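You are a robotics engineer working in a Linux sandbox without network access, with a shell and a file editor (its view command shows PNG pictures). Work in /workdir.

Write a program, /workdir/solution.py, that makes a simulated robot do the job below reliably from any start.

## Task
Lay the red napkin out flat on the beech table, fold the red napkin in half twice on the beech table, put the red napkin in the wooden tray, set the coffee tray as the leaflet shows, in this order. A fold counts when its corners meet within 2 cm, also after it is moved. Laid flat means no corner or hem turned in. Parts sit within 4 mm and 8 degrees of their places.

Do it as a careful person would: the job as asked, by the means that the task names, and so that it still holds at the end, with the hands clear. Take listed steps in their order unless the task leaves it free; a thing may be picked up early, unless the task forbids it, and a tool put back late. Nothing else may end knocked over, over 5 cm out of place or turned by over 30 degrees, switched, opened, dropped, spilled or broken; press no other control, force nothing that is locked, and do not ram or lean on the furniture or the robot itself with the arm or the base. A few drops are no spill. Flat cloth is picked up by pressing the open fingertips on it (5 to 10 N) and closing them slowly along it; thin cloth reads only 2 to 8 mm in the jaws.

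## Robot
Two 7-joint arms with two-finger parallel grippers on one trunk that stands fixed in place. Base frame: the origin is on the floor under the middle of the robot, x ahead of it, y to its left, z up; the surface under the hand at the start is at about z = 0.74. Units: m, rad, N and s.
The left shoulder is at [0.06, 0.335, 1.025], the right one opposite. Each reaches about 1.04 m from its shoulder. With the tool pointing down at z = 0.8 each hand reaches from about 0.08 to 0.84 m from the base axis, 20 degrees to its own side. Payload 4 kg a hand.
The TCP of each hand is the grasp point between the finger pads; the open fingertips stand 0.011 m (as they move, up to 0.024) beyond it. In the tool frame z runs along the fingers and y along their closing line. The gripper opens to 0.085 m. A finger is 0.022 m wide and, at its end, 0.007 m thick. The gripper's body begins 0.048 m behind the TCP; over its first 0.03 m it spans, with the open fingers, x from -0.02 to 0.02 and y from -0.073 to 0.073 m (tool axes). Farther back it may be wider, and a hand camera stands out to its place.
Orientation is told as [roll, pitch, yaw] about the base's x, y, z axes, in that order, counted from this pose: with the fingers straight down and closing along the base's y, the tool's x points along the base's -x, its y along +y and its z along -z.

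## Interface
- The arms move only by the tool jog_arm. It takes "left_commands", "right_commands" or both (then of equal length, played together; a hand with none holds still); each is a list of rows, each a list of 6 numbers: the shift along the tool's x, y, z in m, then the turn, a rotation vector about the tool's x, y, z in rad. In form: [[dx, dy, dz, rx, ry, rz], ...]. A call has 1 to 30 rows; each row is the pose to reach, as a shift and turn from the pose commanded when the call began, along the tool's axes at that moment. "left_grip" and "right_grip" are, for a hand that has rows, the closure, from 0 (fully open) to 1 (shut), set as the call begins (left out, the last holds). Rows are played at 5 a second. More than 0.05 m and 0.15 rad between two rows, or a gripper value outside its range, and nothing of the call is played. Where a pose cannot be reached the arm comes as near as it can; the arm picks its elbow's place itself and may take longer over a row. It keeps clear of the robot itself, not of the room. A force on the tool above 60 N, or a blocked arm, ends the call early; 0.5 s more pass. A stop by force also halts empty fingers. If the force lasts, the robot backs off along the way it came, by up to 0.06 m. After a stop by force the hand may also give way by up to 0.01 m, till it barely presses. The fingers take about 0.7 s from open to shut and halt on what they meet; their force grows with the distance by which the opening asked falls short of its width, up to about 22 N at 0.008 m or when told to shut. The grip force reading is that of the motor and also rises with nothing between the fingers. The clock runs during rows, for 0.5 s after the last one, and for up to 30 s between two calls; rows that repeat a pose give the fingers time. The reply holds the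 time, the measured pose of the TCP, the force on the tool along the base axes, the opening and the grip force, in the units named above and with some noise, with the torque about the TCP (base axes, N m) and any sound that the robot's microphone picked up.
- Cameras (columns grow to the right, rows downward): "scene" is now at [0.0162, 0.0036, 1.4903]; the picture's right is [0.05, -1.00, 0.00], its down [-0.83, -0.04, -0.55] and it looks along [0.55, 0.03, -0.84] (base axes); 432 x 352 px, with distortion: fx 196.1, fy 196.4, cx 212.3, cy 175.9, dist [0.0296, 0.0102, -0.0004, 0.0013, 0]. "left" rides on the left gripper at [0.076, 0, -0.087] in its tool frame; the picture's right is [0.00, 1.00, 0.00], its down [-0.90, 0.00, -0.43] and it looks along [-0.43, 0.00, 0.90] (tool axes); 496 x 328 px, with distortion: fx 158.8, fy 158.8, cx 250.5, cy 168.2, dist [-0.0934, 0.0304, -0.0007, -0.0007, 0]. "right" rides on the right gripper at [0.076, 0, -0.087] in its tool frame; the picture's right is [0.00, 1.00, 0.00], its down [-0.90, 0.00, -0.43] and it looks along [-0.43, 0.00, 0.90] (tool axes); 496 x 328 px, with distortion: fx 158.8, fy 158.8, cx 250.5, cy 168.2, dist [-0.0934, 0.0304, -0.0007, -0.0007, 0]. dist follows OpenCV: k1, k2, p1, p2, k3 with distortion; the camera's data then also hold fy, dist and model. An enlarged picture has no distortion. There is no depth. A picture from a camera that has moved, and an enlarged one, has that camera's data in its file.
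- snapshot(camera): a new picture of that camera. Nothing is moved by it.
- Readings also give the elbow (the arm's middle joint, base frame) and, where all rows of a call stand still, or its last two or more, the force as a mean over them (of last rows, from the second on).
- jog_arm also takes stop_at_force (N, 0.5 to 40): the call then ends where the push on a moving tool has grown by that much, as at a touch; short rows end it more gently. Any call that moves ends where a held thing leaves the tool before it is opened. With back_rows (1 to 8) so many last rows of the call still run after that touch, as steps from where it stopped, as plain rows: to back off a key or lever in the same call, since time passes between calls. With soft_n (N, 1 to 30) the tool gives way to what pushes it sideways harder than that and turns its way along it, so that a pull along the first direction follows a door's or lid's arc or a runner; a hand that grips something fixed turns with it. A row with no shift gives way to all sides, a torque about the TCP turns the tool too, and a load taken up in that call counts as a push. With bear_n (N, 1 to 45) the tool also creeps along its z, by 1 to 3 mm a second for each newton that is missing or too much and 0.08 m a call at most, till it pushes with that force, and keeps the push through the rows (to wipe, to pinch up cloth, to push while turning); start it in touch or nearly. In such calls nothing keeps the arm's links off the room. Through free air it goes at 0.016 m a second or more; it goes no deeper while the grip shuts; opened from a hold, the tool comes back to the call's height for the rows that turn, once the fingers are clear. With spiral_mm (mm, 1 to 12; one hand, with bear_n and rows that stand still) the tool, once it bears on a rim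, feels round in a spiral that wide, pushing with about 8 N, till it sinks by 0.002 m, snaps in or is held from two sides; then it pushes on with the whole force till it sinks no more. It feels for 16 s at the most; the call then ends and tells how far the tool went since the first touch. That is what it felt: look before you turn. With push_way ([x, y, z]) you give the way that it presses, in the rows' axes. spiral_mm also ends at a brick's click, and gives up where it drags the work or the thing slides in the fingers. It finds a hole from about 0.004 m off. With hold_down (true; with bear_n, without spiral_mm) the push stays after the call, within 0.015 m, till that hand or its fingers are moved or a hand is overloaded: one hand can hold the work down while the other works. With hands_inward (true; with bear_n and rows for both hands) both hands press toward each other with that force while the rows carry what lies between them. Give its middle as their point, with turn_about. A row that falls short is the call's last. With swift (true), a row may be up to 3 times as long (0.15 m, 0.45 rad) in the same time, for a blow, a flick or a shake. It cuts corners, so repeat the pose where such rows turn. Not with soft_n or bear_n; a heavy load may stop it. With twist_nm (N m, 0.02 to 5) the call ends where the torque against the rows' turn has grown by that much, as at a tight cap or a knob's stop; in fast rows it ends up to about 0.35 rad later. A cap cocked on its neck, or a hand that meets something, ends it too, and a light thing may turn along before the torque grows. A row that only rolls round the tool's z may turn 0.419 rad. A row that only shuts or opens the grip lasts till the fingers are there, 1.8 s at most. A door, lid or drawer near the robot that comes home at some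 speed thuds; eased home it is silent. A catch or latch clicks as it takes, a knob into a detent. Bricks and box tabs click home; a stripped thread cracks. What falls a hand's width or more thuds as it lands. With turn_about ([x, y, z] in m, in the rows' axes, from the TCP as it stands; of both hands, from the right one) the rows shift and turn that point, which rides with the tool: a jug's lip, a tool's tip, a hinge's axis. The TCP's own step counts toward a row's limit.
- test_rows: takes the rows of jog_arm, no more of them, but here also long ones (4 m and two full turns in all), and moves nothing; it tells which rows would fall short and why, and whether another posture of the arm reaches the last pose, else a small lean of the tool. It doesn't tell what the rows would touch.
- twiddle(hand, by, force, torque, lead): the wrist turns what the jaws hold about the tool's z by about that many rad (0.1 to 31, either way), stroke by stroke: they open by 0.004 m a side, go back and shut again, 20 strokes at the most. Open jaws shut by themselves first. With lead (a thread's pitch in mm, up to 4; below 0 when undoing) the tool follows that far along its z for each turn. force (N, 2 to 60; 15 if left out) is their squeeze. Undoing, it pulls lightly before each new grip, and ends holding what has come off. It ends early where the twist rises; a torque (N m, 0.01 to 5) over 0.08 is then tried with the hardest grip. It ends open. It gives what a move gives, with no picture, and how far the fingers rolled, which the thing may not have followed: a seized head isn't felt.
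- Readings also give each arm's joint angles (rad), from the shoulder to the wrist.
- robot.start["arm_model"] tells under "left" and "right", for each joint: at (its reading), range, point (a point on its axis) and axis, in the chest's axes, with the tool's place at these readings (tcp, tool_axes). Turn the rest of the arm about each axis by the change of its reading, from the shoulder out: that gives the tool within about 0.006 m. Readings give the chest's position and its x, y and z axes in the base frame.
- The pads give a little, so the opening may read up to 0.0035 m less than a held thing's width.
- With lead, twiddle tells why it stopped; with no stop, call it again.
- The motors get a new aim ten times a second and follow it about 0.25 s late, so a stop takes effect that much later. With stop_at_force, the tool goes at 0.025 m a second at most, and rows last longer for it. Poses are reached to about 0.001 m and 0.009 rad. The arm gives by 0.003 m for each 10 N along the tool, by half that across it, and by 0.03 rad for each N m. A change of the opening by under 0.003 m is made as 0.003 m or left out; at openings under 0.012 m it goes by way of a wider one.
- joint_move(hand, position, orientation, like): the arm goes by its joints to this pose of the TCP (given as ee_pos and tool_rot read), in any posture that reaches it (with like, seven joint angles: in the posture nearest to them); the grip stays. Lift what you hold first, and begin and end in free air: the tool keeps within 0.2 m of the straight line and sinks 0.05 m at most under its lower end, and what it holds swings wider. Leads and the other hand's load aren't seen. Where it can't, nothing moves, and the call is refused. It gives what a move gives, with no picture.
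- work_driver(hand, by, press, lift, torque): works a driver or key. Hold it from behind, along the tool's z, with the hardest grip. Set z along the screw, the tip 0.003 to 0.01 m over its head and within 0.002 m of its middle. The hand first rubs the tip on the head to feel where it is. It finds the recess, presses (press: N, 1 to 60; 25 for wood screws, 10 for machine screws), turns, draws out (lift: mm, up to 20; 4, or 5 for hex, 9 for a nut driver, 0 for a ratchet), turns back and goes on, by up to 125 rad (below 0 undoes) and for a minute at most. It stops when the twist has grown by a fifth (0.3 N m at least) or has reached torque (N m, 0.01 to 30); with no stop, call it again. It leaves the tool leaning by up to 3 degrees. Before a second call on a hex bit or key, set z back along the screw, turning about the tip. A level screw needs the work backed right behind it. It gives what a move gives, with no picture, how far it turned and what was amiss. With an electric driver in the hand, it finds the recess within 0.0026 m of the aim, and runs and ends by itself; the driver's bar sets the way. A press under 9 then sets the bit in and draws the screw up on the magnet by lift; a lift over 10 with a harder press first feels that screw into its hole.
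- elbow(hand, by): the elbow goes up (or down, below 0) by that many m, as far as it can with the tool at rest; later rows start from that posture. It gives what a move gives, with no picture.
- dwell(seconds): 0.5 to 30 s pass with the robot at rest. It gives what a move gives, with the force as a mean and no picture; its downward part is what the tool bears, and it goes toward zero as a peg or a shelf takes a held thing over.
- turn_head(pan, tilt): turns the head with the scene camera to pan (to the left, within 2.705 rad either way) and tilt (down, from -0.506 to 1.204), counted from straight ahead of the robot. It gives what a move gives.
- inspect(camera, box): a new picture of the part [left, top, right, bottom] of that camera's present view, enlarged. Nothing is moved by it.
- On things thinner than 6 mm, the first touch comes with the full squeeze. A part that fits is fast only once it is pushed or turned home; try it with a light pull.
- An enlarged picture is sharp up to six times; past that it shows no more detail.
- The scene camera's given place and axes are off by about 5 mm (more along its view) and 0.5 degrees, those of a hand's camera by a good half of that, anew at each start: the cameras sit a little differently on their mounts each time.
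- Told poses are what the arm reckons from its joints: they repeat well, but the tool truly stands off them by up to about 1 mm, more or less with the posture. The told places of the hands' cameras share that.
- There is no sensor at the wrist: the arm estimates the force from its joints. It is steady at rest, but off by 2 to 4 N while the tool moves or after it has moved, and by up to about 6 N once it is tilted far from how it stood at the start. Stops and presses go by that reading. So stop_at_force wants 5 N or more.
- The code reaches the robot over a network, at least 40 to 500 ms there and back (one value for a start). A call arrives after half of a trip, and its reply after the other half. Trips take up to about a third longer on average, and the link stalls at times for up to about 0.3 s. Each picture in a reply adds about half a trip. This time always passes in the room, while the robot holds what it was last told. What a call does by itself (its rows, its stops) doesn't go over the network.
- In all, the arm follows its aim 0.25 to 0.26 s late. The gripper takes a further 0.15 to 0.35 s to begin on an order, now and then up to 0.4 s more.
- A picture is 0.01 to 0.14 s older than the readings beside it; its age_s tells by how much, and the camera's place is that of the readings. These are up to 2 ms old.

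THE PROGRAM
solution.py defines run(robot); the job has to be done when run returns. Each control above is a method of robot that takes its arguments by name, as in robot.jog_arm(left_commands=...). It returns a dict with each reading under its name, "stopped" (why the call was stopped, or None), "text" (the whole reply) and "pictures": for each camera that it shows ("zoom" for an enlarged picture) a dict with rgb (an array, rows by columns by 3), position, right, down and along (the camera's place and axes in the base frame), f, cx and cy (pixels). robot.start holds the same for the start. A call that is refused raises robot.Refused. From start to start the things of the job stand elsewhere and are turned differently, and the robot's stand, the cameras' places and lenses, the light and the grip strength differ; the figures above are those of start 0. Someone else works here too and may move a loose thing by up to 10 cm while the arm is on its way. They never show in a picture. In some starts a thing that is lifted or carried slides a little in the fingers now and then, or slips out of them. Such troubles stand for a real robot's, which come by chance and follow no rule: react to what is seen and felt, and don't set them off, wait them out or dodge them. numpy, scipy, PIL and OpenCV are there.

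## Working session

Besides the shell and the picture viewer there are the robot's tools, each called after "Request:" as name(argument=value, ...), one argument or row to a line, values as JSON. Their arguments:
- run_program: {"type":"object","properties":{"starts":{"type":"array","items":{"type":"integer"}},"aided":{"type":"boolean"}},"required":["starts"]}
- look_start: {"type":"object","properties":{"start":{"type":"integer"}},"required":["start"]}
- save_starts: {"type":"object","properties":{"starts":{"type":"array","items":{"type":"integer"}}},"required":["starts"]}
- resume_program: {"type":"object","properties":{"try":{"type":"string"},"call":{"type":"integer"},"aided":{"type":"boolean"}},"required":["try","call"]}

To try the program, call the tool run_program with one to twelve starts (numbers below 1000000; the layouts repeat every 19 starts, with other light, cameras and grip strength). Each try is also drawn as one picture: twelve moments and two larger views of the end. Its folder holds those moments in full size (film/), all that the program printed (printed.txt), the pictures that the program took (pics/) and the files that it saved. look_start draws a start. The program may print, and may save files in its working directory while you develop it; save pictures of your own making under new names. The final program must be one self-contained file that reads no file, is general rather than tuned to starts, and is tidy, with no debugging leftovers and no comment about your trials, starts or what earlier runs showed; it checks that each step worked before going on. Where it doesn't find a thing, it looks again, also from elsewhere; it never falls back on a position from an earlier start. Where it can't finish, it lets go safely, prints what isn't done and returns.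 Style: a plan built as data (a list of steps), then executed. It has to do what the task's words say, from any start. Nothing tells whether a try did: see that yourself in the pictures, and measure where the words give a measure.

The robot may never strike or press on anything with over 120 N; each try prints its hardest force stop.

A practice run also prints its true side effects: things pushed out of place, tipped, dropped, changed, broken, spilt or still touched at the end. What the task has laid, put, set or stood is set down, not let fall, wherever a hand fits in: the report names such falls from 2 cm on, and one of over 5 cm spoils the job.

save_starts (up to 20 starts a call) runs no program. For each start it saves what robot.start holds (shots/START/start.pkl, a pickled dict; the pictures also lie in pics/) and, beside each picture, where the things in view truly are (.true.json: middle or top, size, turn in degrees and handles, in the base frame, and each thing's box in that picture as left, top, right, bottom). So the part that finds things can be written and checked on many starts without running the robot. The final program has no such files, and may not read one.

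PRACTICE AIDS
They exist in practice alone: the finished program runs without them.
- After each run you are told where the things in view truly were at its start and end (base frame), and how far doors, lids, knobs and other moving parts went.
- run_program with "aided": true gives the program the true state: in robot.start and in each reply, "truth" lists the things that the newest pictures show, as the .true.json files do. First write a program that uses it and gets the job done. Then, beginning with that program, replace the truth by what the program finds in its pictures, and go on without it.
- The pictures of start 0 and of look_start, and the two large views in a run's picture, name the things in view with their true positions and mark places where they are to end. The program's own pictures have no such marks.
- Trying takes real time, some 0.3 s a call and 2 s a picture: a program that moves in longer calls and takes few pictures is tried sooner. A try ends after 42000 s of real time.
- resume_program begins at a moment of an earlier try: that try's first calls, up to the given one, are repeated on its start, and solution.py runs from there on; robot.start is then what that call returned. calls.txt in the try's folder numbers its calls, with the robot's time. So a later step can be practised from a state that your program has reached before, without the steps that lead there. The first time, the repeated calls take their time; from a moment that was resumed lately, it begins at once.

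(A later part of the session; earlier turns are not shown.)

```bash
cd /workdir; ls; wc -l src/*; cat src/45_fold.py
```

```text
__pycache__
dev
old
pics
runs
shots
solution.py
src
src_v1
start0
   348 src/10_core.py
   127 src/20_room.py
   198 src/30_clothvis.py
   114 src/35_job.py
   159 src/40_handling.py
   277 src/42_flatten.py
   188 src/45_fold.py
   237 src/50_partvis.py
   373 src/55_coffee.py
    64 src/90_plan.py
  2085 total


# ---------------------------------------------------------------- folding the napkin and putting it away

FORWARD = np.array([1.0, 0.0])
SCOOP_OPENING = 0.054
SCOOP_DEPTH = 0.046      # from an edge to the fingertips, once they have scooped it up
TRIES = 4

# The fingertips' way in the second fold: how far past the crease as a part of their first distance from it, the
# height, and how far the hand leans ahead.
FOLD_ARC = [(-1.0, 0.775, 0.0), (-0.75, 0.812, 0.0), (-0.4, 0.832, 0.1), (0.0, 0.838, 0.25), (0.4, 0.828, 0.45),
            (0.75, 0.795, 0.62), (0.95, 0.758, 0.82)]
# Where the turned half is watched and then pinned: how far from its hem, how far toward the robot from its middle.
PIN_DEPTH, PIN_ASIDE = 0.103, 0.02
PIN_LEAN = 0.65
FINGER_THICKNESS = 0.007


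def is_rectangle(cloth, size, slack):
    """Whether the outline is a rectangle of this depth and width."""
    return cloth.found and np.abs(cloth.sides() - np.tile(size, 2)).max() < slack and cloth.bulge() < slack


def shortfall(stripes_now, stripes_before):
    """How far the top layer's hem lies inside the outline, going by how far its stripes have moved in."""
    return wrap(stripes_now - stripes_before - 0.01, CHECK_PERIOD) + 0.01


def corners_meet(job, cloth, where):
    """Whether the napkin lies folded in four, with the top layer reaching the outline's corner nearest to this place."""
    if not is_rectangle(cloth, (NAPKIN / 2, NAPKIN / 2), 0.014):
        return False
    return length(shortfall(cloth.corner_stripes(np.argmin(length(cloth.frame() - where))), job.top_stripes)) < 0.015


def side_middles(cloth):
    """The middles of a rectangular outline's left and right edges, and the direction from the right one to the left."""
    frame = cloth.frame()
    left, right = frame[:2].mean(axis=0), frame[2:].mean(axis=0)
    line = direction(left - right)
    return cloth.edge_towards(left, line), cloth.edge_towards(right, -line), line


def views_of(job, size):
    """The napkin as it shows at each try at taking it, for as long as it is a rectangle of this size."""
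    for _ in range(TRIES):
        cloth = look_at_napkin(job)
        if not is_rectangle(cloth, size, 0.025):
            raise StepFailed("the napkin has lost its shape")
        yield cloth
    raise StepFailed("the napkin could not be picked up")


def fold_once(job):
    """Lift the napkin by the middles of its side hems, so that it hangs folded, and draw it onto the table."""
    rig, front = job.rig, job.room.front
    y = min(job.strip_middle() + 0.03, job.room.free_sides()[1] - 0.19)
    for cloth in views_of(job, (NAPKIN, NAPKIN)):
        left, right, line = side_middles(cloth)
        pinches = {hand: Pinch(edge - SIDE[hand] * RIDGE_INSET * line, heading(line) - np.pi * (hand == "right"),
                               0.042 + 0.004 * job.misses) for hand, edge in zip(HANDS, (left, right))}
        if take(job, cloth, pinches):
            break
    job.top_stripes = cloth.corner_stripes(0)
    span = length(pinches["left"].spot - pinches["right"].spot)
    path = [{hand: fingertips_at(pinch.spot, 0.92, pinch.ridge) for hand, pinch in pinches.items()}]
    path += [{hand: fingertips_at((front + x, y + SIDE[hand] * span / 2), z, SIDE[hand] * np.pi / 2, 0.5 * FORWARD)
              for hand in HANDS} for x, z in ((-0.03, 0.92), (-0.03, 0.81), (0.06, 0.77), (0.225, 0.751))]
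    follow(job, path, speed=0.15, rest=1)
    rig.stay(HANDS, gap=0.02, rows=2)
    follow(job, [{hand: shifted(rig.aim[hand], up, ahead * FORWARD) for hand in HANDS}
                 for ahead, up in ((0.03, 0.0), (0.045, 0.07))], speed=0.1)
    if not is_rectangle(look_at_napkin(job), (NAPKIN / 2, NAPKIN), 0.017):
        raise StepFailed("the first fold is not true")


def scoop(job, hand, cloth, edge, outward):
    """Take all layers at this point of an edge. Returns where the fingertips hold them, or None.

    One finger holds the layers down while the other, on the table, pushes them all up against it.
    """
    rig = job.rig
    pinch = Pinch(edge - (SCOOP_DEPTH - SCOOP_OPENING / 2) * outward, across_yaw(hand, outward), SCOOP_OPENING, 0.05 * outward)
    if approach(job, cloth, {hand: pinch}):
        rig.move({hand: pinch.tool(hand, 0.005)}, speed=0.12)
        rig.stay([hand], rows=5, bear_n=8)
        for gap in SCOOP_OPENING * np.array([2, 1, 0]) / 3:
            rig.move({hand: shifted(rig.aim[hand], xy=-SCOOP_OPENING / 6 * outward)}, {hand: gap}, speed=0.02, bear_n=8)
        if holding(job, [hand]):
            job.misses = 0
            return pinch.spot - SCOOP_OPENING / 2 * outward
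        let_go(job, {hand: SCOOP_OPENING}, {hand: SCOOP_OPENING / 2 * outward})
    job.misses += 1
    return None


def across_yaw(hand, line):
    """The yaw at which a hand's jaws close along this line, which runs about sideways."""
    return SIDE[hand] * np.pi + wrap(heading(line) + np.pi / 2, np.pi)


def lead(job, hand, tools, **options):
    follow(job, [{hand: within_reach(hand, tool)} for tool in tools], **options)


def iron(job, hand, edges, outward, floor, lean=0.0):
    """Run the shut fingertips out to these edges, just over the folded napkin, to take out the ridge left by the jaws."""
    yaw, z = across_yaw(hand, outward), floor + 0.008 + FINGER_THICKNESS * np.sin(lean)
    for edge in edges:
        first, last = (fingertips_at(edge - inset * outward, z, yaw, lean * outward) for inset in (0.062, 0.014))
        job.rig.dash({hand: within_reach(hand, shifted(first, 0.045))}, {hand: 0.0})
        lead(job, hand, [first, last, last, shifted(last, 0.05)], speed=0.09)


def draw_page_home(job, hem, way, first_stripe):
    """Watch the turned half's stripes from above, and draw it on till its hem will come to lie on the hem below.

    Returns the middle of the hem below.
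    """
    rig, forward = job.rig, turned(way, np.pi / 2)
    rig.dash({"left": pose(hem - 0.165 * way, 1.03, heading(-way))}, {"left": FULL_GAP})
    low, high = hem - (0.13, 0.06), hem + (0.13, 0.2)
    for look in range(2):
        cloth = see_cloth(job, rig.enlarge("left", level_corners(low, high)), low, high)
        if not cloth.found:
            break
        if look == 0:
            ends = [cloth.edge_towards(hem + aside * forward, way) for aside in np.outer((1, -1), (0.035, 0.047, 0.06)).flat]
            hem = hem + way * np.clip(np.percentile((ends - hem) @ way, 25), -0.02, 0.02)
        short = shortfall(cloth.first_stripe(hem - PIN_ASIDE * forward, -way, PIN_DEPTH), first_stripe)
        if abs(short) < 0.003:
            break
        rig.move({"right": shifted(rig.aim["right"], xy=np.clip(short, -0.01, 0.02) * way)}, speed=0.05, rest=1, go_on=True)
    return hem


def fold_again(job):
    """Scoop up the folded strip's left end and turn it over like a page. The other hand pins it while the jaws let go."""
    rig = job.rig
    for cloth in views_of(job, (NAPKIN / 2, NAPKIN)):
        left, right, line = side_middles(cloth)
        tips = scoop(job, "right", cloth, left, line)
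        if tips is not None:
            break
    way, nearer, radius = -line, turned(line, np.pi / 2), length(left - right) / 2 - SCOOP_DEPTH
    lead(job, "right", [fingertips_at(tips + (1 + part) * radius * way, z, across_yaw("right", way), lean * way)
                        for part, z, lean in FOLD_ARC], speed=0.12, rest=1)
    hem = draw_page_home(job, tips + (2 * radius + SCOOP_DEPTH) * way, way, cloth.first_stripe(left, way, PIN_DEPTH))
    pin = fingertips_at(hem - PIN_DEPTH * way + PIN_ASIDE * nearer, TABLE_Z + 0.002 + FINGER_THICKNESS * np.sin(PIN_LEAN),
                        across_yaw("left", way), PIN_LEAN * line)
    rig.dash({"left": [shifted(pin, 0.16, 0.02 * line), shifted(pin, 0.055)]}, {"left": 0.0})
    lead(job, "left", [shifted(pin, 0.012)], speed=0.1)
    lead(job, "left", [pin], speed=0.025, rest=1)
    lean = FOLD_ARC[-1][2]
    for gap in (0.025, 0.05):
        rig.move({"right": shifted(rig.aim["right"], 0.0125 * np.sin(lean), -0.0125 * np.cos(lean) * way)}, {"right": gap},
                 speed=0.03, go_on=True)
    lead(job, "right", [shifted(rig.aim["right"], up, on * way) for up, on in ((0.003, 0.04), (0.06, 0.05))], speed=0.08)
    iron(job, "right", [hem, hem + 0.055 * nearer], way, TABLE_Z, lean=0.6)
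    follow(job, [{hand: shifted(rig.aim[hand], 0.07) for hand in HANDS}], speed=0.1)
    if not corners_meet(job, look_at_napkin(job), hem + NAPKIN / 4 * nearer):
        raise StepFailed("the second fold is not true")


def put_away(job):
    """Scoop the folded napkin up by the middle of its last crease, and tow it over the rim into the wooden tray."""
    rig, tray = job.rig, look_at_wooden_tray(job)
    for cloth in views_of(job, (NAPKIN / 2, NAPKIN / 2)):
        crease, _, line = side_middles(cloth)
        tips = scoop(job, "left", cloth, crease, line)
        if tips is not None:
            break
    straight = heading(tray.centre - tips)
    way = unit(straight + np.clip(wrap(tray.yaw - straight, np.pi / 2), -0.2, 0.2))
    end, yaw = tray.centre + (NAPKIN / 4 - SCOOP_DEPTH + 0.005) * way, across_yaw("left", way)
    path = [fingertips_at(tips + 0.03 * line, 0.785, across_yaw("left", line))]
    path += [fingertips_at(end - back * way, z, yaw)
             for back, z in ((0.19, 0.805), (0.1, 0.805), (0.035, 0.777), (0.0, TRAY_FLOOR_Z + 0.011))]
    lead(job, "left", path, speed=0.1, spin=0.5, rest=1)
    for gap in (0.016, 0.032, 0.048):
        rig.move({"left": shifted(rig.aim["left"], xy=0.008 * way)}, {"left": gap}, speed=0.025, go_on=True)
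    rig.move({"left": shifted(rig.aim["left"], 0.06)}, speed=0.12, go_on=True)
    corner = end - 0.1 * way + NAPKIN / 4 * turned(way, np.pi / 2)
    if not corners_meet(job, look_into_tray(job), corner):
        iron(job, "left", [end + SCOOP_DEPTH * way], way, TRAY_FLOOR_Z)
        if not corners_meet(job, look_into_tray(job), corner):
            raise StepFailed("the napkin does not lie folded in the wooden tray")
```

```bash
cd /workdir; cat dev/x0.py dev/x1.py; cat dev/mk.sh; cat dev/wrap.py
```

```text
X=np.array([1.0,0]); Y=np.array([0,1.0])
def C3(): return np.array(TRUTH['red napkin']['own_corners'])
def peek(job,tag,hands=('right',),scene=False):
    rig=job.rig
    for h in hands:
        P=rig.snapshot(h); cv2.imwrite('top_%s%s.png'%(tag,h[0]),cv2.resize(P.rgb[:,60:440,::-1],None,fx=1.3,fy=1.3,interpolation=cv2.INTER_CUBIC))
    if scene or not hands:
        c=np.array(TRUTH['red napkin']['centre']); P=rig.enlarge('scene',c+0.16*np.array([(1,1,0),(1,-1,0),(-1,1,0),(-1,-1,0)])); cv2.imwrite('top_%ss.png'%tag,P.rgb[...,::-1])
    truth(tag); C=C3(); print(tag,(1000*(C-[0,0,0.74])).round().astype(int).tolist(),'gaps %.1f %.1f'%(1000*rig.gap('left'),1000*rig.gap('right')),apart()[-1])
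def setup(robot):
    job=Job(Spy(robot)); log('START',_time.time()); rig=job.rig
    rig.camera_error['left'][:3]=(-.0008,-.0005,.0048); rig.camera_error['right'][:3]=(-.001,.0002,-.0033); rig.camera_error['scene'][:3]=(-.010,0,0)
    room=job.room=Room.__new__(Room); room.front,room.left=0.206,0.546
    room.things={'crockery tray':Box((.528,-.398),np.radians(-76),(.27,.19)),'wooden tray':Box((.376,.39),np.radians(-104),(.245,.245)),'leaflet':Box((.741,-.134),np.radians(-80),(.42,.2)),'coffee tray':Box((.304,-.362),np.radians(-84),(.25,.15))}
    rig.snapshot('scene')
    if 'wooden tray' in TRUTH: room.things['wooden tray'].centre=np.array(TRUTH['wooden tray']['centre'][:2])
    return job
def run(robot):
    job=setup(robot)
    try: body(job)
    except Exception: log(_tb.format_exc()); print(_tb.format_exc()[-400:])
    log('END',_time.time())
def body(job):
    rig=job.rig; PEEK[0]=1; job.top_stripes=np.array([-0.0146,0.006])
    for h in HANDS: rig.dash({h:rig.aim[h]},{h:FULL_GAP})
    for f in (fold_again,put_away):
        try: f(job); print(f.__name__,'ok',apart())
        except StepFailed as e: print(e,apart())
#!/bin/bash
# mk.sh experiment.py
cd /workdir; cat src/[1-8]*.py dev/wrap.py dev/wrapc.py dev/draw.py "$1" > solution.py; python3 -m py_compile solution.py && python3 -m pyflakes solution.py 2>/dev/null | grep -v redefinition | head


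# ================================================================ development harness
import time as _time, pickle as _pickle, traceback as _tb
_LOG=open('log.txt','a')
import builtins as _b
def log(*a): _b.print(' '.join(map(str,a)).replace(', ',',').replace('-0.0,','0,').replace('0.0,','0,').replace('[0.','[.').replace(',0.',',.').replace('-0.','-.'),file=_LOG,flush=True)
def r3(v,n=3): return np.round(np.asarray(v,float),n).tolist()
TRUTH={}
class Spy:
    def __init__(s,robot):
        s.r=robot; s.Refused=robot.Refused; s.n=0; s.start=robot.start; s.note(s.start)
        if 'left_ee_pos' not in s.start: s.start=s.dwell(seconds=0.5)
    def note(s,o):
        for t in (o.get('truth') or []): TRUTH[t['name']]=t
    def __getattr__(s,name):
        f=getattr(s.r,name)
        def call(**k):
            t=_time.time(); o=f(**k); s.n+=1; s.note(o)
            if name in('snapshot','inspect'): log('#%d'%s.n,name,k.get('camera')); return o
            hs=[h for h in HANDS if h+'_commands' in k or k.get('hand')==h]
            opts={a:b for a,b in k.items() if not a.endswith('commands') and a not in('like',)}
            log('#%d'%s.n,name[:4],len(k.get(hs[0]+'_commands',[])) if hs else '',{a:(round(b,2) if isinstance(b,float) else b) for a,b in opts.items()},'t',o.get('time'),o.get('stopped') or '',
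                *['%s %s %s F%s gap %s q%s'%(h[0].upper(),r3(o[h+'_ee_pos']),r3(o[h+'_tool_rot'],2),r3(o[h+'_contact_force'],0),o[h+'_finger_gap'],r3(o[h+'_joint angles'],1)) for h in hs if h+'_ee_pos' in o])
            ex=[l for l in o['text'].split('\n') if l and not l.startswith(('left_','right_','time','chest','head','left joints','right joints'))]
            if ex: log('    ',ex)
            return o
        return call
def ip(p): return tuple(int(round(float(v))) for v in p)
_PIC=[0]; _LAST={}; LIMIT=[1e9]
class TimeUp(Exception): pass
def save_cloth(c,tag,pinches=()):
    n=TRUTH.get('red napkin'); o=draw_cloth(c,n and n['own_corners'],'%s %s'%(tag,n['lies_open'] if n else ''))
    for h,p in pinches:
        col=(0,255,0) if h=='left' else (255,255,0); a=unit(p.ridge); b=unit(p.ridge+np.pi/2)*p.opening/2
        for sg in(1,-1): cv2.line(o,ip(c.view.pixel(p.spot+sg*b-0.011*a)),ip(c.view.pixel(p.spot+sg*b+0.011*a)),col,3)
    cv2.imwrite('top_%s.png'%tag,o)
def apart():
    C=np.array(TRUTH['red napkin']['own_corners']); return sorted(int(1000*length(a[:2]-b[:2])) for a,b in itertools.combinations(C,2))
def truth(tag):
    n=TRUTH.get('red napkin')
    if n: log('TRUE',tag,n['lies_open'],n['top_z'],n['own_corners'],apart())
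def _describe(job,c,word):
    log(word,_LAST['tag'],'call',job.rig.robot.n,'t',job.rig.reply['time'],'area %.3f hem %.2f'%(c.area/NAPKIN**2,c.hem.mean()),'sides',r3(c.sides()),'bulge %.3f'%c.bulge(),'blunt',(1000*c.blunted()).round().astype(int).tolist(),'corners',[(r3(k.xy),round(k.score,2),k.parity) for k in c.corners])
    truth(_LAST['tag']); save_cloth(c,_LAST['tag'])
_look=look_at_napkin
def look_at_napkin(job):
    c=_look(job); _PIC[0]+=1; _LAST['tag']='%02d'%_PIC[0]
    _describe(job,c,'LOOK')
    if job.rig.reply['time']>LIMIT[0] or job.misses>7: raise TimeUp()
    return c
_approach=approach
def approach(job,cloth,pinches):
    log('TAKE',{h:(('corner' if getattr(p,'corner',None) else 'hem' if getattr(p,'hems',None) else 'fold'),r3(p.spot),round(np.degrees(p.ridge)),round(p.opening,3)) for h,p in pinches.items()})
    save_cloth(cloth,_LAST['tag'],pinches.items()); before={h:p.spot.copy() for h,p in pinches.items()}
    o=_approach(job,cloth,pinches); log('NEAR',o,{h:r3(1000*(p.spot-before[h]),1) for h,p in pinches.items()}); return o
_shift_to=Cloth.shift_to
def shift_to(self,other,xy):
    o=_shift_to(self,other,xy); log('  like %.2f'%o[1]); return o
Cloth.shift_to=shift_to
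_plan=plan_spread
def _say(s,t): log('PLAN n',len(s.holds),'by_hem',s.by_hem,'way',s.way,'turn %.2f span %.3f widest %.3f cost %.2f cpu %.1f'%(s.turn,s.span,s.widest,s.cost,_time.process_time()-t),'OVER'*s.turn_over); return s
def plan_spread(job,cloth,last_hem,one_handed):
    t=_time.process_time(); return _say(_plan(job,cloth,last_hem,one_handed),t)
_over=plan_turning_over
def plan_turning_over(job,cloth):
    t=_time.process_time(); return _say(_over(job,cloth),t)
_into=look_into_tray
def look_into_tray(job):
    c=_into(job); _PIC[0]+=1; _LAST['tag']='%02d'%_PIC[0]
    if c.found: _describe(job,c,'INTO')
    return c
_shortfall=shortfall
def shortfall(a,b):
    o=_shortfall(a,b); log('SHORT',r3(1000*o,1)); return o
_home=draw_page_home
def draw_page_home(job,*a):
    o=_home(job,*a); log('HEM',r3(a[0]),r3(o)); truth('page'); return o
_iron=iron
def iron(job,*a,**k):
    if PEEK[0]: peek(job,'rel%d'%job.rig.robot.n,(a[0],))
    _iron(job,*a,**k)
PEEK=[0]
```

```bash
cd /workdir; cat src/10_core.py src/20_room.py
```

```text
"""Flatten, fold and put away the napkin, then set the coffee tray as its leaflet shows."""
import collections
import copy
import itertools
import re

import cv2
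import numpy as np
from scipy import ndimage
from scipy.optimize import least_squares
from scipy.spatial.transform import Rotation

HANDS = ("left", "right")
SIDE = {"left": 1.0, "right": -1.0}
TABLE_Z = 0.74
FULL_GAP = 0.085
WRIST_BACK = 0.31        # from the TCP to the wrist's bend
WRIST_NEAREST = 0.262    # the elbow folds no further than this wrist-to-shoulder distance
WRIST_FARTHEST = 0.69
POSTURE = [-0.3, 0.58, -0.8, 1.45, 0.45, 1.35, 1.9]         # the joints of either arm over the table
POSTURE_PLAY = [1.3, 0.58, 1.25, 1.5, 1.5, 1.3, np.inf]
FINGERS_DOWN = np.diag([-1.0, 1.0, -1.0])
# An open finger's end and its inner edge as the hand's camera sees them: from, to, and the way off the finger.
FINGER_EDGES = [((0.011, 0.0437, 0.008), (0.011, 0.0477, 0.008), (0, 0, 1)),
                ((-0.011, 0.0427, -0.014), (-0.011, 0.0427, 0.004), (0, -1, 0))]


class StepFailed(Exception):
    """A step that could not be brought off."""


# ---------------------------------------------------------------- geometry

def unit(angle):
    return np.array([np.cos(angle), np.sin(angle)])


def heading(v):
    return float(np.arctan2(v[1], v[0]))


def length(v):
    return np.linalg.norm(v, axis=-1)


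def direction(v):
    return np.asarray(v, float) / length(v)


def turned(v, angle):
    c, s = np.cos(angle), np.sin(angle)
    return np.asarray(v, float) @ np.array([[c, s], [-s, c]])


def wrap(angle, period=2 * np.pi):
    return (angle + period / 2) % period - period / 2


def at_height(xy, z):
    xy = np.asarray(xy, float)
    return np.concatenate([xy, np.broadcast_to(z, xy.shape[:-1])[..., None]], axis=-1)


def pose(xy, z, yaw, pitch=0.0, roll=0.0):
    """A tool pose. The yaw is not wrapped: it also tells which way the wrist is wound."""
    return np.array([xy[0], xy[1], z, roll, pitch, yaw], float)


def axes_of(tool):
    """The tool's x, y and z axes, as a matrix's columns."""
    (cr, cp, cy), (sr, sp, sy) = np.cos(tool[3:]).tolist(), np.sin(tool[3:]).tolist()
    return np.array([[-cy * cp, cy * sp * sr - sy * cr, -cy * sp * cr - sy * sr],
                     [-sy * cp, sy * sp * sr + cy * cr, cy * sr - sy * sp * cr],
                     [sp, cp * sr, -cp * cr]])


def pose_from(position, axes, near_yaw):
    angles = Rotation.from_matrix(axes @ FINGERS_DOWN).as_euler("xyz")
    return np.array([*position, *angles[:2], near_yaw + wrap(angles[2] - near_yaw)])


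def shifted(tool, dz=0.0, xy=(0.0, 0.0)):
    return tool + np.array([xy[0], xy[1], dz, 0, 0, 0])


def fingertip(gap):
    """How far the fingertips stand beyond the TCP at this opening."""
    return float(np.interp(gap, [0, 0.03, 0.05, 0.07, FULL_GAP], [0.0245, 0.0235, 0.0215, 0.0165, 0.011]))


def wrist_of(tool):
    return tool[:3] - WRIST_BACK * axes_of(tool)[:, 2]


def wrist_reach(hand, tool):
    """Distance from the shoulder to the wrist."""
    return float(length(wrist_of(tool) - [0.06, 0.335 * SIDE[hand], 1.025]))


def middle_yaw(hand, xy):
    """The tool's yaw that leaves the last joint most room, with the wrist over this place."""
    bearing = np.arctan2(SIDE[hand] * xy[1] - 0.335, xy[0] - 0.06)
    return SIDE[hand] * (2.75 + max(1.1 * bearing, -0.9))


def yaw_allowed(hand, tool):
    """Whether the last joint stays clear of its ends."""
    return abs(tool[5] - middle_yaw(hand, wrist_of(tool))) < 2.45 + 0.5 * abs(tool[3])


def beyond_reach(hand, tool):
    reach = wrist_reach(hand, tool)
    return max(WRIST_NEAREST - reach, reach - WRIST_FARTHEST, 0.0)


def leaned_into_reach(hand, tool):
    """The pose, pitched about the jaws' closing line as little as the arm's reach asks for."""
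    if not beyond_reach(hand, tool):
        return tool.copy()
    options = [tool + np.array([0, 0, 0, 0, lean, 0]) for lean in sorted(np.linspace(-0.3, 0.3, 21), key=abs)]
    return min(options, key=lambda option: beyond_reach(hand, option))


def lattice(moves, reach):
    """All sums of the moves, each taken from -reach to reach times."""
    counts = np.indices([2 * reach + 1] * len(moves)).reshape(len(moves), -1).T - reach
    return counts @ moves


# ---------------------------------------------------------------- pictures

class Picture:
    """A camera picture and its projection."""

    def __init__(self, data):
        self.rgb = data["rgb"]
        self.position = np.array(data["position"], float)
        self.axes = np.array([data["right"], data["down"], data["along"]], float)
        self.focal = np.array([data["f"], data.get("fy", data["f"])], float)
        self.centre = np.array([data["cx"], data["cy"]], float)
        self.dist = data.get("dist")

    def corrected(self, error):
        """The picture with its camera shifted and turned by this much, along the camera's own axes."""
        picture = copy.copy(self)
        picture.position = self.position + error[:3] @ self.axes
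        picture.axes = Rotation.from_rotvec(error[3:]).as_matrix().T @ self.axes
        return picture

    def project(self, points):
        local = (np.asarray(points, float) - self.position) @ self.axes.T
        depth = np.maximum(local[..., 2], 1e-3)
        x, y = local[..., 0] / depth, local[..., 1] / depth
        if self.dist is not None:
            k1, k2, p1, p2, k3 = self.dist
            r = x * x + y * y
            gain = 1 + r * (k1 + r * (k2 + r * k3))
            x, y = (x * gain + 2 * p1 * x * y + p2 * (r + 2 * x * x),
                    y * gain + p1 * (r + 2 * y * y) + 2 * p2 * x * y)
        return np.stack([x, y], axis=-1) * self.focal + self.centre

    def holds(self, pixels):
        rows, columns = self.rgb.shape[:2]
        return np.all((pixels >= 0) & (pixels <= [columns - 1, rows - 1]), axis=-1)


def sample(image, pixels):
    """The image, interpolated at an array of (column, row) places."""
    flat = np.asarray(pixels, np.float32).reshape(-1, 2)
    grid = np.concatenate([flat, np.zeros((-len(flat) % 1024, 2), np.float32)]).reshape(-1, 1024, 2)
    values = cv2.remap(image, grid, None, cv2.INTER_LINEAR, borderMode=cv2.BORDER_REPLICATE)
    return values.reshape(-1, *image.shape[2:])[:len(flat)].reshape(np.shape(pixels)[:-1] + image.shape[2:])


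class TopView:
    """A picture redrawn as a map of a level plane: x runs up it and y to its left."""

    def __init__(self, picture, low, high, step=0.001, z=TABLE_Z + 0.002):
        self.high, self.step = np.array(high, float), step
        rows, columns = np.round((self.high - low) / step).astype(int)
        self.xy = self.place(np.stack(np.meshgrid(np.arange(columns), np.arange(rows)), axis=-1))
        pixels = picture.project(at_height(self.xy, z))
        self.seen = picture.holds(pixels)
        self.rgb = cv2.GaussianBlur(sample(picture.rgb, pixels).astype(np.float32), (0, 0), 0.7) + 4
        self.red = np.log(self.rgb[..., 0] / self.rgb[..., 1])
        self.yellow = np.log(self.rgb[..., 1] / self.rgb[..., 2])

    def place(self, pixels):
        return self.high - np.asarray(pixels, float)[..., ::-1] * self.step

    def pixel(self, xy):
        return ((self.high - xy) / self.step)[..., ::-1]

    def at(self, image, xy):
        return sample(image.astype(np.float32), self.pixel(xy))


def correlation(a, b):
    a, b = np.ravel(a) - np.mean(a), np.ravel(b) - np.mean(b)
    return float(a @ b / (length(a) * length(b) + 1e-9))


# ---------------------------------------------------------------- the robot

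class Rig:
    """The arms and cameras, worked by absolute poses in the base frame."""

    def __init__(self, robot):
        self.robot = robot
        self.reply = robot.start
        self.aim = {hand: pose((0, 0), 0, 0) for hand in HANDS}
        self.resync()
        self.lens = {}
        self.camera_error = {name: np.zeros(6) for name in (*HANDS, "scene")}

    def resync(self):
        for hand in HANDS:
            angles = self.reply[hand + "_joint angles"]
            bearing = np.arctan2(SIDE[hand] * self.reply[hand + "_ee_pos"][1] - 0.335,
                                 self.reply[hand + "_ee_pos"][0] - 0.06)
            self.aim[hand][5] = SIDE[hand] * (2.9 + 1.1 * bearing - angles[6])
            self.aim[hand] = self.measured(hand)

    def measured(self, hand):
        tool = np.array(list(self.reply[hand + "_ee_pos"]) + list(self.reply[hand + "_tool_rot"]), float)
        tool[5] = self.aim[hand][5] + wrap(tool[5] - self.aim[hand][5])
        return tool

    def gap(self, hand):
        return self.reply[hand + "_finger_gap"]

    def force(self, hand):
        return np.array(self.reply[hand + "_contact_force"])

    def move(self, paths, gaps=None, speed=0.22, spin=0.7, rest=0, go_on=False, **options):
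        """Lead each hand through its waypoints, in step with the other. Tells whether all rows ran.

        With go_on, the move is carried on if a held thing leaves a hand on the way.
        """
        paths = {hand: np.atleast_2d(path) for hand, path in paths.items()}
        rows = {hand: [self.aim[hand]] for hand in paths}
        for leg in range(len(next(iter(paths.values())))):
            steps = {hand: paths[hand][leg] - rows[hand][-1] for hand in paths}
            seconds = max(max(length(d[:3]) / speed, length(d[3:]) / spin) for d in steps.values())
            count = max(1, int(np.ceil(5 * seconds - 1e-6)))
            for hand in paths:
                rows[hand] += [rows[hand][-1] + steps[hand] * (i + 1) / count for i in range(count)]
        rows = {hand: np.array(r[1:] + r[-1:] * rest) for hand, r in rows.items()}
        if speed > 0.24 or spin > 0.72:
            options["swift"] = True
        while len(next(iter(rows.values()))):
            count = min(self._rows_that_fit(hand, r) for hand, r in rows.items())
            if not self._play({hand: r[:count] for hand, r in rows.items()}, gaps or {}, options):
                lost = re.search(r"row (\d+).*left the tool", self.reply["stopped"] or "")
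                if not (lost and go_on):
                    return False
                left_over = {hand: r[min(int(lost[1]), len(r) - 1):] for hand, r in rows.items()}
                return self.move(left_over, None, speed, spin, go_on=True, **options)
            rows, gaps = {hand: r[count:] for hand, r in rows.items()}, None
        return True

    def _rows_that_fit(self, hand, rows):
        too_far = np.flatnonzero(length(rows[:30, 3:] - self.aim[hand][3:]) > 3.0)
        return too_far[0] if len(too_far) else min(30, len(rows))

    def _play(self, rows, gaps, options):
        call = dict(options)
        for hand, tools in rows.items():
            origin, frame = self.aim[hand][:3], axes_of(self.aim[hand])
            call[hand + "_commands"] = [
                [*map(float, (tool[:3] - origin) @ frame),
                 *map(float, Rotation.from_matrix(frame.T @ axes_of(tool)).as_rotvec())] for tool in tools]
            if hand in gaps:
                call[hand + "_grip"] = float(np.clip(1 - gaps[hand] / FULL_GAP, 0, 1))
        self.reply = self.robot.jog_arm(**call)
        cut_short = bool(self.reply["stopped"]) or "out of reach" in self.reply["text"]
        for hand, tools in rows.items():
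            self.aim[hand] = tools[-1].copy()
            off = self.measured(hand) - self.aim[hand]
            if cut_short or "bear_n" in options or length(off[:3]) > 0.004 or length(off[3:]) > 0.03:
                self.aim[hand] = self.measured(hand)
        return not cut_short

    def dash(self, paths, gaps=None):
        """A quick move of empty hands through free air."""
        return self.move(paths, gaps, speed=0.5, spin=2.0, rest=1, go_on=True)

    def stay(self, hands, gap=None, rows=1, **options):
        """Stand still, to work the fingers or to press."""
        gaps = None if gap is None else dict.fromkeys(hands, gap)
        return self.move({hand: self.aim[hand] for hand in hands}, gaps, rest=rows - 1, **options)

    def wound_up(self, hand):
        """Whether the arm has strayed into a posture that leaves its joints little room."""
        return np.any(np.abs(np.subtract(self.reply[hand + "_joint angles"], POSTURE)) > POSTURE_PLAY)

    def repose(self, hand, tool):
        """Go by the joints to this pose, in the arm's usual posture. Tells whether there was a way."""
        try:
            self.reply = self.robot.joint_move(hand=hand, position=[float(v) for v in tool[:3]],
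                                               orientation=[float(wrap(v)) for v in tool[3:]], like=POSTURE)
        except self.robot.Refused:
            return False
        self.resync()
        return True

    def snapshot(self, camera):
        picture = Picture(self.robot.snapshot(camera=camera)["pictures"][camera]).corrected(self.camera_error[camera])
        self.lens[camera] = picture, self._mount(camera)
        return picture

    def _mount(self, camera):
        tool = self.measured(camera) if camera in HANDS else np.zeros(6)
        return tool[:3], axes_of(tool)

    def enlarge(self, camera, points):
        """An enlarged picture that holds these points."""
        if camera not in self.lens:
            self.snapshot(camera)
        lens, (origin_then, axes_then) = self.lens[camera]
        origin, axes = self._mount(camera)
        pixels = lens.project(origin_then + (points - origin) @ axes @ axes_then.T)
        size = np.array(lens.rgb.shape[1::-1])
        low = np.clip(np.floor(pixels.min(axis=0)) - 2, 0, size - 20)
        high = np.clip(np.ceil(pixels.max(axis=0)) + 2, low + 20, size)
        reply = self.robot.inspect(camera=camera, box=[int(v) for v in (*low, *high)])
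        return Picture(reply["pictures"]["zoom"]).corrected(self.camera_error[camera])

    def gauge_by_fingers(self, hand):
        """Learn how a hand's camera sits on its mount from where it shows the open fingers' edges."""
        picture, tool = self.snapshot(hand), self.measured(hand)
        red = np.log(cv2.GaussianBlur(picture.rgb[..., 0].astype(np.float32), (0, 0), 0.6) + 40)
        edges = [(np.linspace(first, last, 6) * (1, side, 1), 0.0008 * np.array(outward) * (1, side, 1))
                 for first, last, outward in FINGER_EDGES for side in (1, -1)]
        inner, outer = (tool[:3] + np.concatenate([points + sense * outward for points, outward in edges]) @ axes_of(tool).T
                        for sense in (-1, 1))
        error = np.zeros(3)
        for step, reach in ((0.001, 12), (0.00025, 4)):
            errors = error + lattice(np.eye(3) * step, reach)
            dark, light = (sample(red, picture.project(points - (errors @ picture.axes)[:, None]))
                           for points in (inner, outer))
            scores = np.sqrt(np.maximum(light - dark, 0)).mean(axis=1)
            error = errors[np.argmax(scores)]
        if scores.max() > 0.5 and length(error[:2]) < 0.008:
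            self.camera_error[hand][:3] += error

    def level_head(self):
        self.reply = self.robot.turn_head(pan=0.0, tilt=1.0)


# ---------------------------------------------------------------- seeing the table

class Box:
    """A rectangle on the table. Its yaw is the heading of its first side."""

    def __init__(self, centre, yaw, size):
        self.centre, self.yaw, self.size = np.array(centre, float), float(yaw), np.array(size, float)

    def place(self, local):
        return self.centre + turned(local, self.yaw)

    def local(self, xy):
        return turned(xy - self.centre, -self.yaw)

    def corners(self):
        return self.place(self.size / 2 * [(1, 1), (-1, 1), (-1, -1), (1, -1)])

    def outside_by(self, xy):
        return np.max(np.abs(self.local(xy)) - self.size / 2, axis=-1)


def best_box(view, feature, size, yaws, front_only=False):
    """The rectangle of this size in which the feature most exceeds that of its surround, and by how much."""
    reach = int((length(size) / 2 + 0.03) / view.step)
    offsets = -np.moveaxis(np.mgrid[-reach:reach + 1, -reach:reach + 1], 0, -1) * view.step
    found = []
    for yaw in yaws:
        shape = Box((0, 0), yaw, size)
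        outside = shape.outside_by(offsets)
        inner = np.clip(0.5 - outside / view.step, 0, 1) * (1 + 2 * (outside > -0.02))
        outer = np.clip(0.5 + outside / view.step, 0, 1) * (outside < 0.02)
        if front_only:
            outer *= shape.local(offsets)[..., 1] < 0
        kernel = inner / inner.sum() - outer / outer.sum()
        response = cv2.filter2D(feature.astype(np.float32), -1, kernel.astype(np.float32),
                                borderType=cv2.BORDER_CONSTANT)
        _, score, _, pixel = cv2.minMaxLoc(response)
        found.append((score, Box(view.place(pixel), yaw, size)))
    return max(found, key=lambda option: option[0])


def first_fall(places, profile, by):
    """The first of the places at which the profile has dropped by so much within three steps."""
    return float(places[3 + np.argmax(np.append(profile[:-4] - profile[3:-1], np.inf) > by)])


def tones(view, wood):
    """How much redder, yellower and lighter than the bare wood each place is."""
    return [channel - np.median(channel[wood & view.seen])
            for channel in (view.red, view.yellow, np.log(view.rgb[..., 1]))]


# For each thing: the size and the height of its outline, and its colour as a function of the tones.
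OUTLINES = {
    "crockery tray": ((0.27, 0.19), 0.006, lambda red, yellow, light: (-red - 0.2) / 0.15 * (light < 0.3)),
    "wooden tray": ((0.245, 0.245), 0.018,
                    lambda red, yellow, light: (red - 0.3 * np.clip(light, -0.5, 0.5) - 0.04) / 0.2 * (yellow > -0.05)),
    "leaflet": ((0.42, 0.02), 0.005, lambda red, yellow, light: (-yellow - 0.08) / 0.1 * np.clip(light / 0.2, 0, 1)),
    "coffee tray": ((0.25, 0.15), 0.007,
                    lambda red, yellow, light: np.maximum((yellow - 0.03) / 0.2, (light - 0.3) / 0.15)),
}


class Room:
    """Where the table's edges, the three trays and the leaflet are."""

    def __init__(self, picture):
        low, high = (0.1, -0.8), (0.9, 0.72)
        view = TopView(picture, low, high, 0.004, TABLE_Z)
        x, y = view.xy[..., 0], view.xy[..., 1]
        middle = (x > 0.28) & (x < 0.62) & (np.abs(y) < 0.55)
        _, yellow, light = tones(view, middle)
        near, aside = x[:, 0] < 0.33, y[0] > 0.4
        self.front = first_fall(x[near, 0], np.median(light[near][:, np.abs(y[0]) < 0.5], axis=1), 0.22) + 0.006
        tint = np.median(yellow[(x[:, 0] > 0.4) & (x[:, 0] < 0.9)][:, aside], axis=0)
        self.left = first_fall(y[0, aside][::-1], tint[::-1], 0.12) - 0.004
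        self.things = {}
        for name, (_, height, _) in OUTLINES.items():
            view = TopView(picture, low, high, 0.004, TABLE_Z + height)
            if not self._find(name, view, middle, np.radians(np.arange(-134, -45, 2))):
                raise StepFailed(f"the {name} is not to be seen")

    def _find(self, name, view, wood, yaws):
        size, _, colour = OUTLINES[name]
        free = view.seen & self.on_table(view.xy, -0.02) & (self.clearance(view.xy, but=name) > -0.005)
        if name == "leaflet":
            free &= (view.xy[..., 0] > self.front + 0.2) & (np.abs(view.xy[..., 1]) < 0.5)
        elif "leaflet" in self.things:
            free &= view.xy[..., 0] < self.back(view.xy[..., 1])
        feature = np.clip(colour(*tones(view, wood)), 0, 1) * free
        score, box = best_box(view, feature, np.array(size), yaws, front_only=name == "leaflet")
        if score > 0.25:
            self.things[name] = Box(box.place((0, 0.09)), box.yaw, (0.42, 0.2)) if name == "leaflet" else box
        return score > 0.25

    def find_again(self, name, picture):
        """Bring a tray's place up to date from a nearer picture. Tells whether it shows there."""
        box = self.things[name]
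        view = TopView(picture, box.centre - 0.3, box.centre + 0.3, 0.0025, TABLE_Z + OUTLINES[name][1])
        wood = self.on_table(view.xy) & (self.clearance(view.xy) > 0.01)
        return self._find(name, view, wood, box.yaw + np.radians(np.arange(-30, 31, 1.5)))

    def shift(self, offset):
        self.front, self.left = self.front + offset[0], self.left + offset[1]
        for box in self.things.values():
            box.centre += offset

    def on_table(self, xy, margin=0.0):
        return (xy[..., 0] > self.front + margin) & (xy[..., 1] < self.left - margin)

    def clearance(self, xy, but=None):
        """How far these points are from the trays and the leaflet."""
        return np.min([np.ones(np.shape(xy)[:-1])]
                      + [box.outside_by(xy) for name, box in self.things.items() if name != but], axis=0)

    def free_sides(self):
        """The least and the greatest y of the free strip between the trays."""
        return (max(self.things[name].corners()[:, 1].max() for name in ("coffee tray", "crockery tray")),
                self.things["wooden tray"].corners()[:, 1].min())

    def back(self, y):
        """The x of the leaflet's foot line at this y."""
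        leaflet = self.things["leaflet"]
        foot = leaflet.place((0, -0.1))
        return foot[0] + (y - foot[1]) / np.tan(leaflet.yaw)
```

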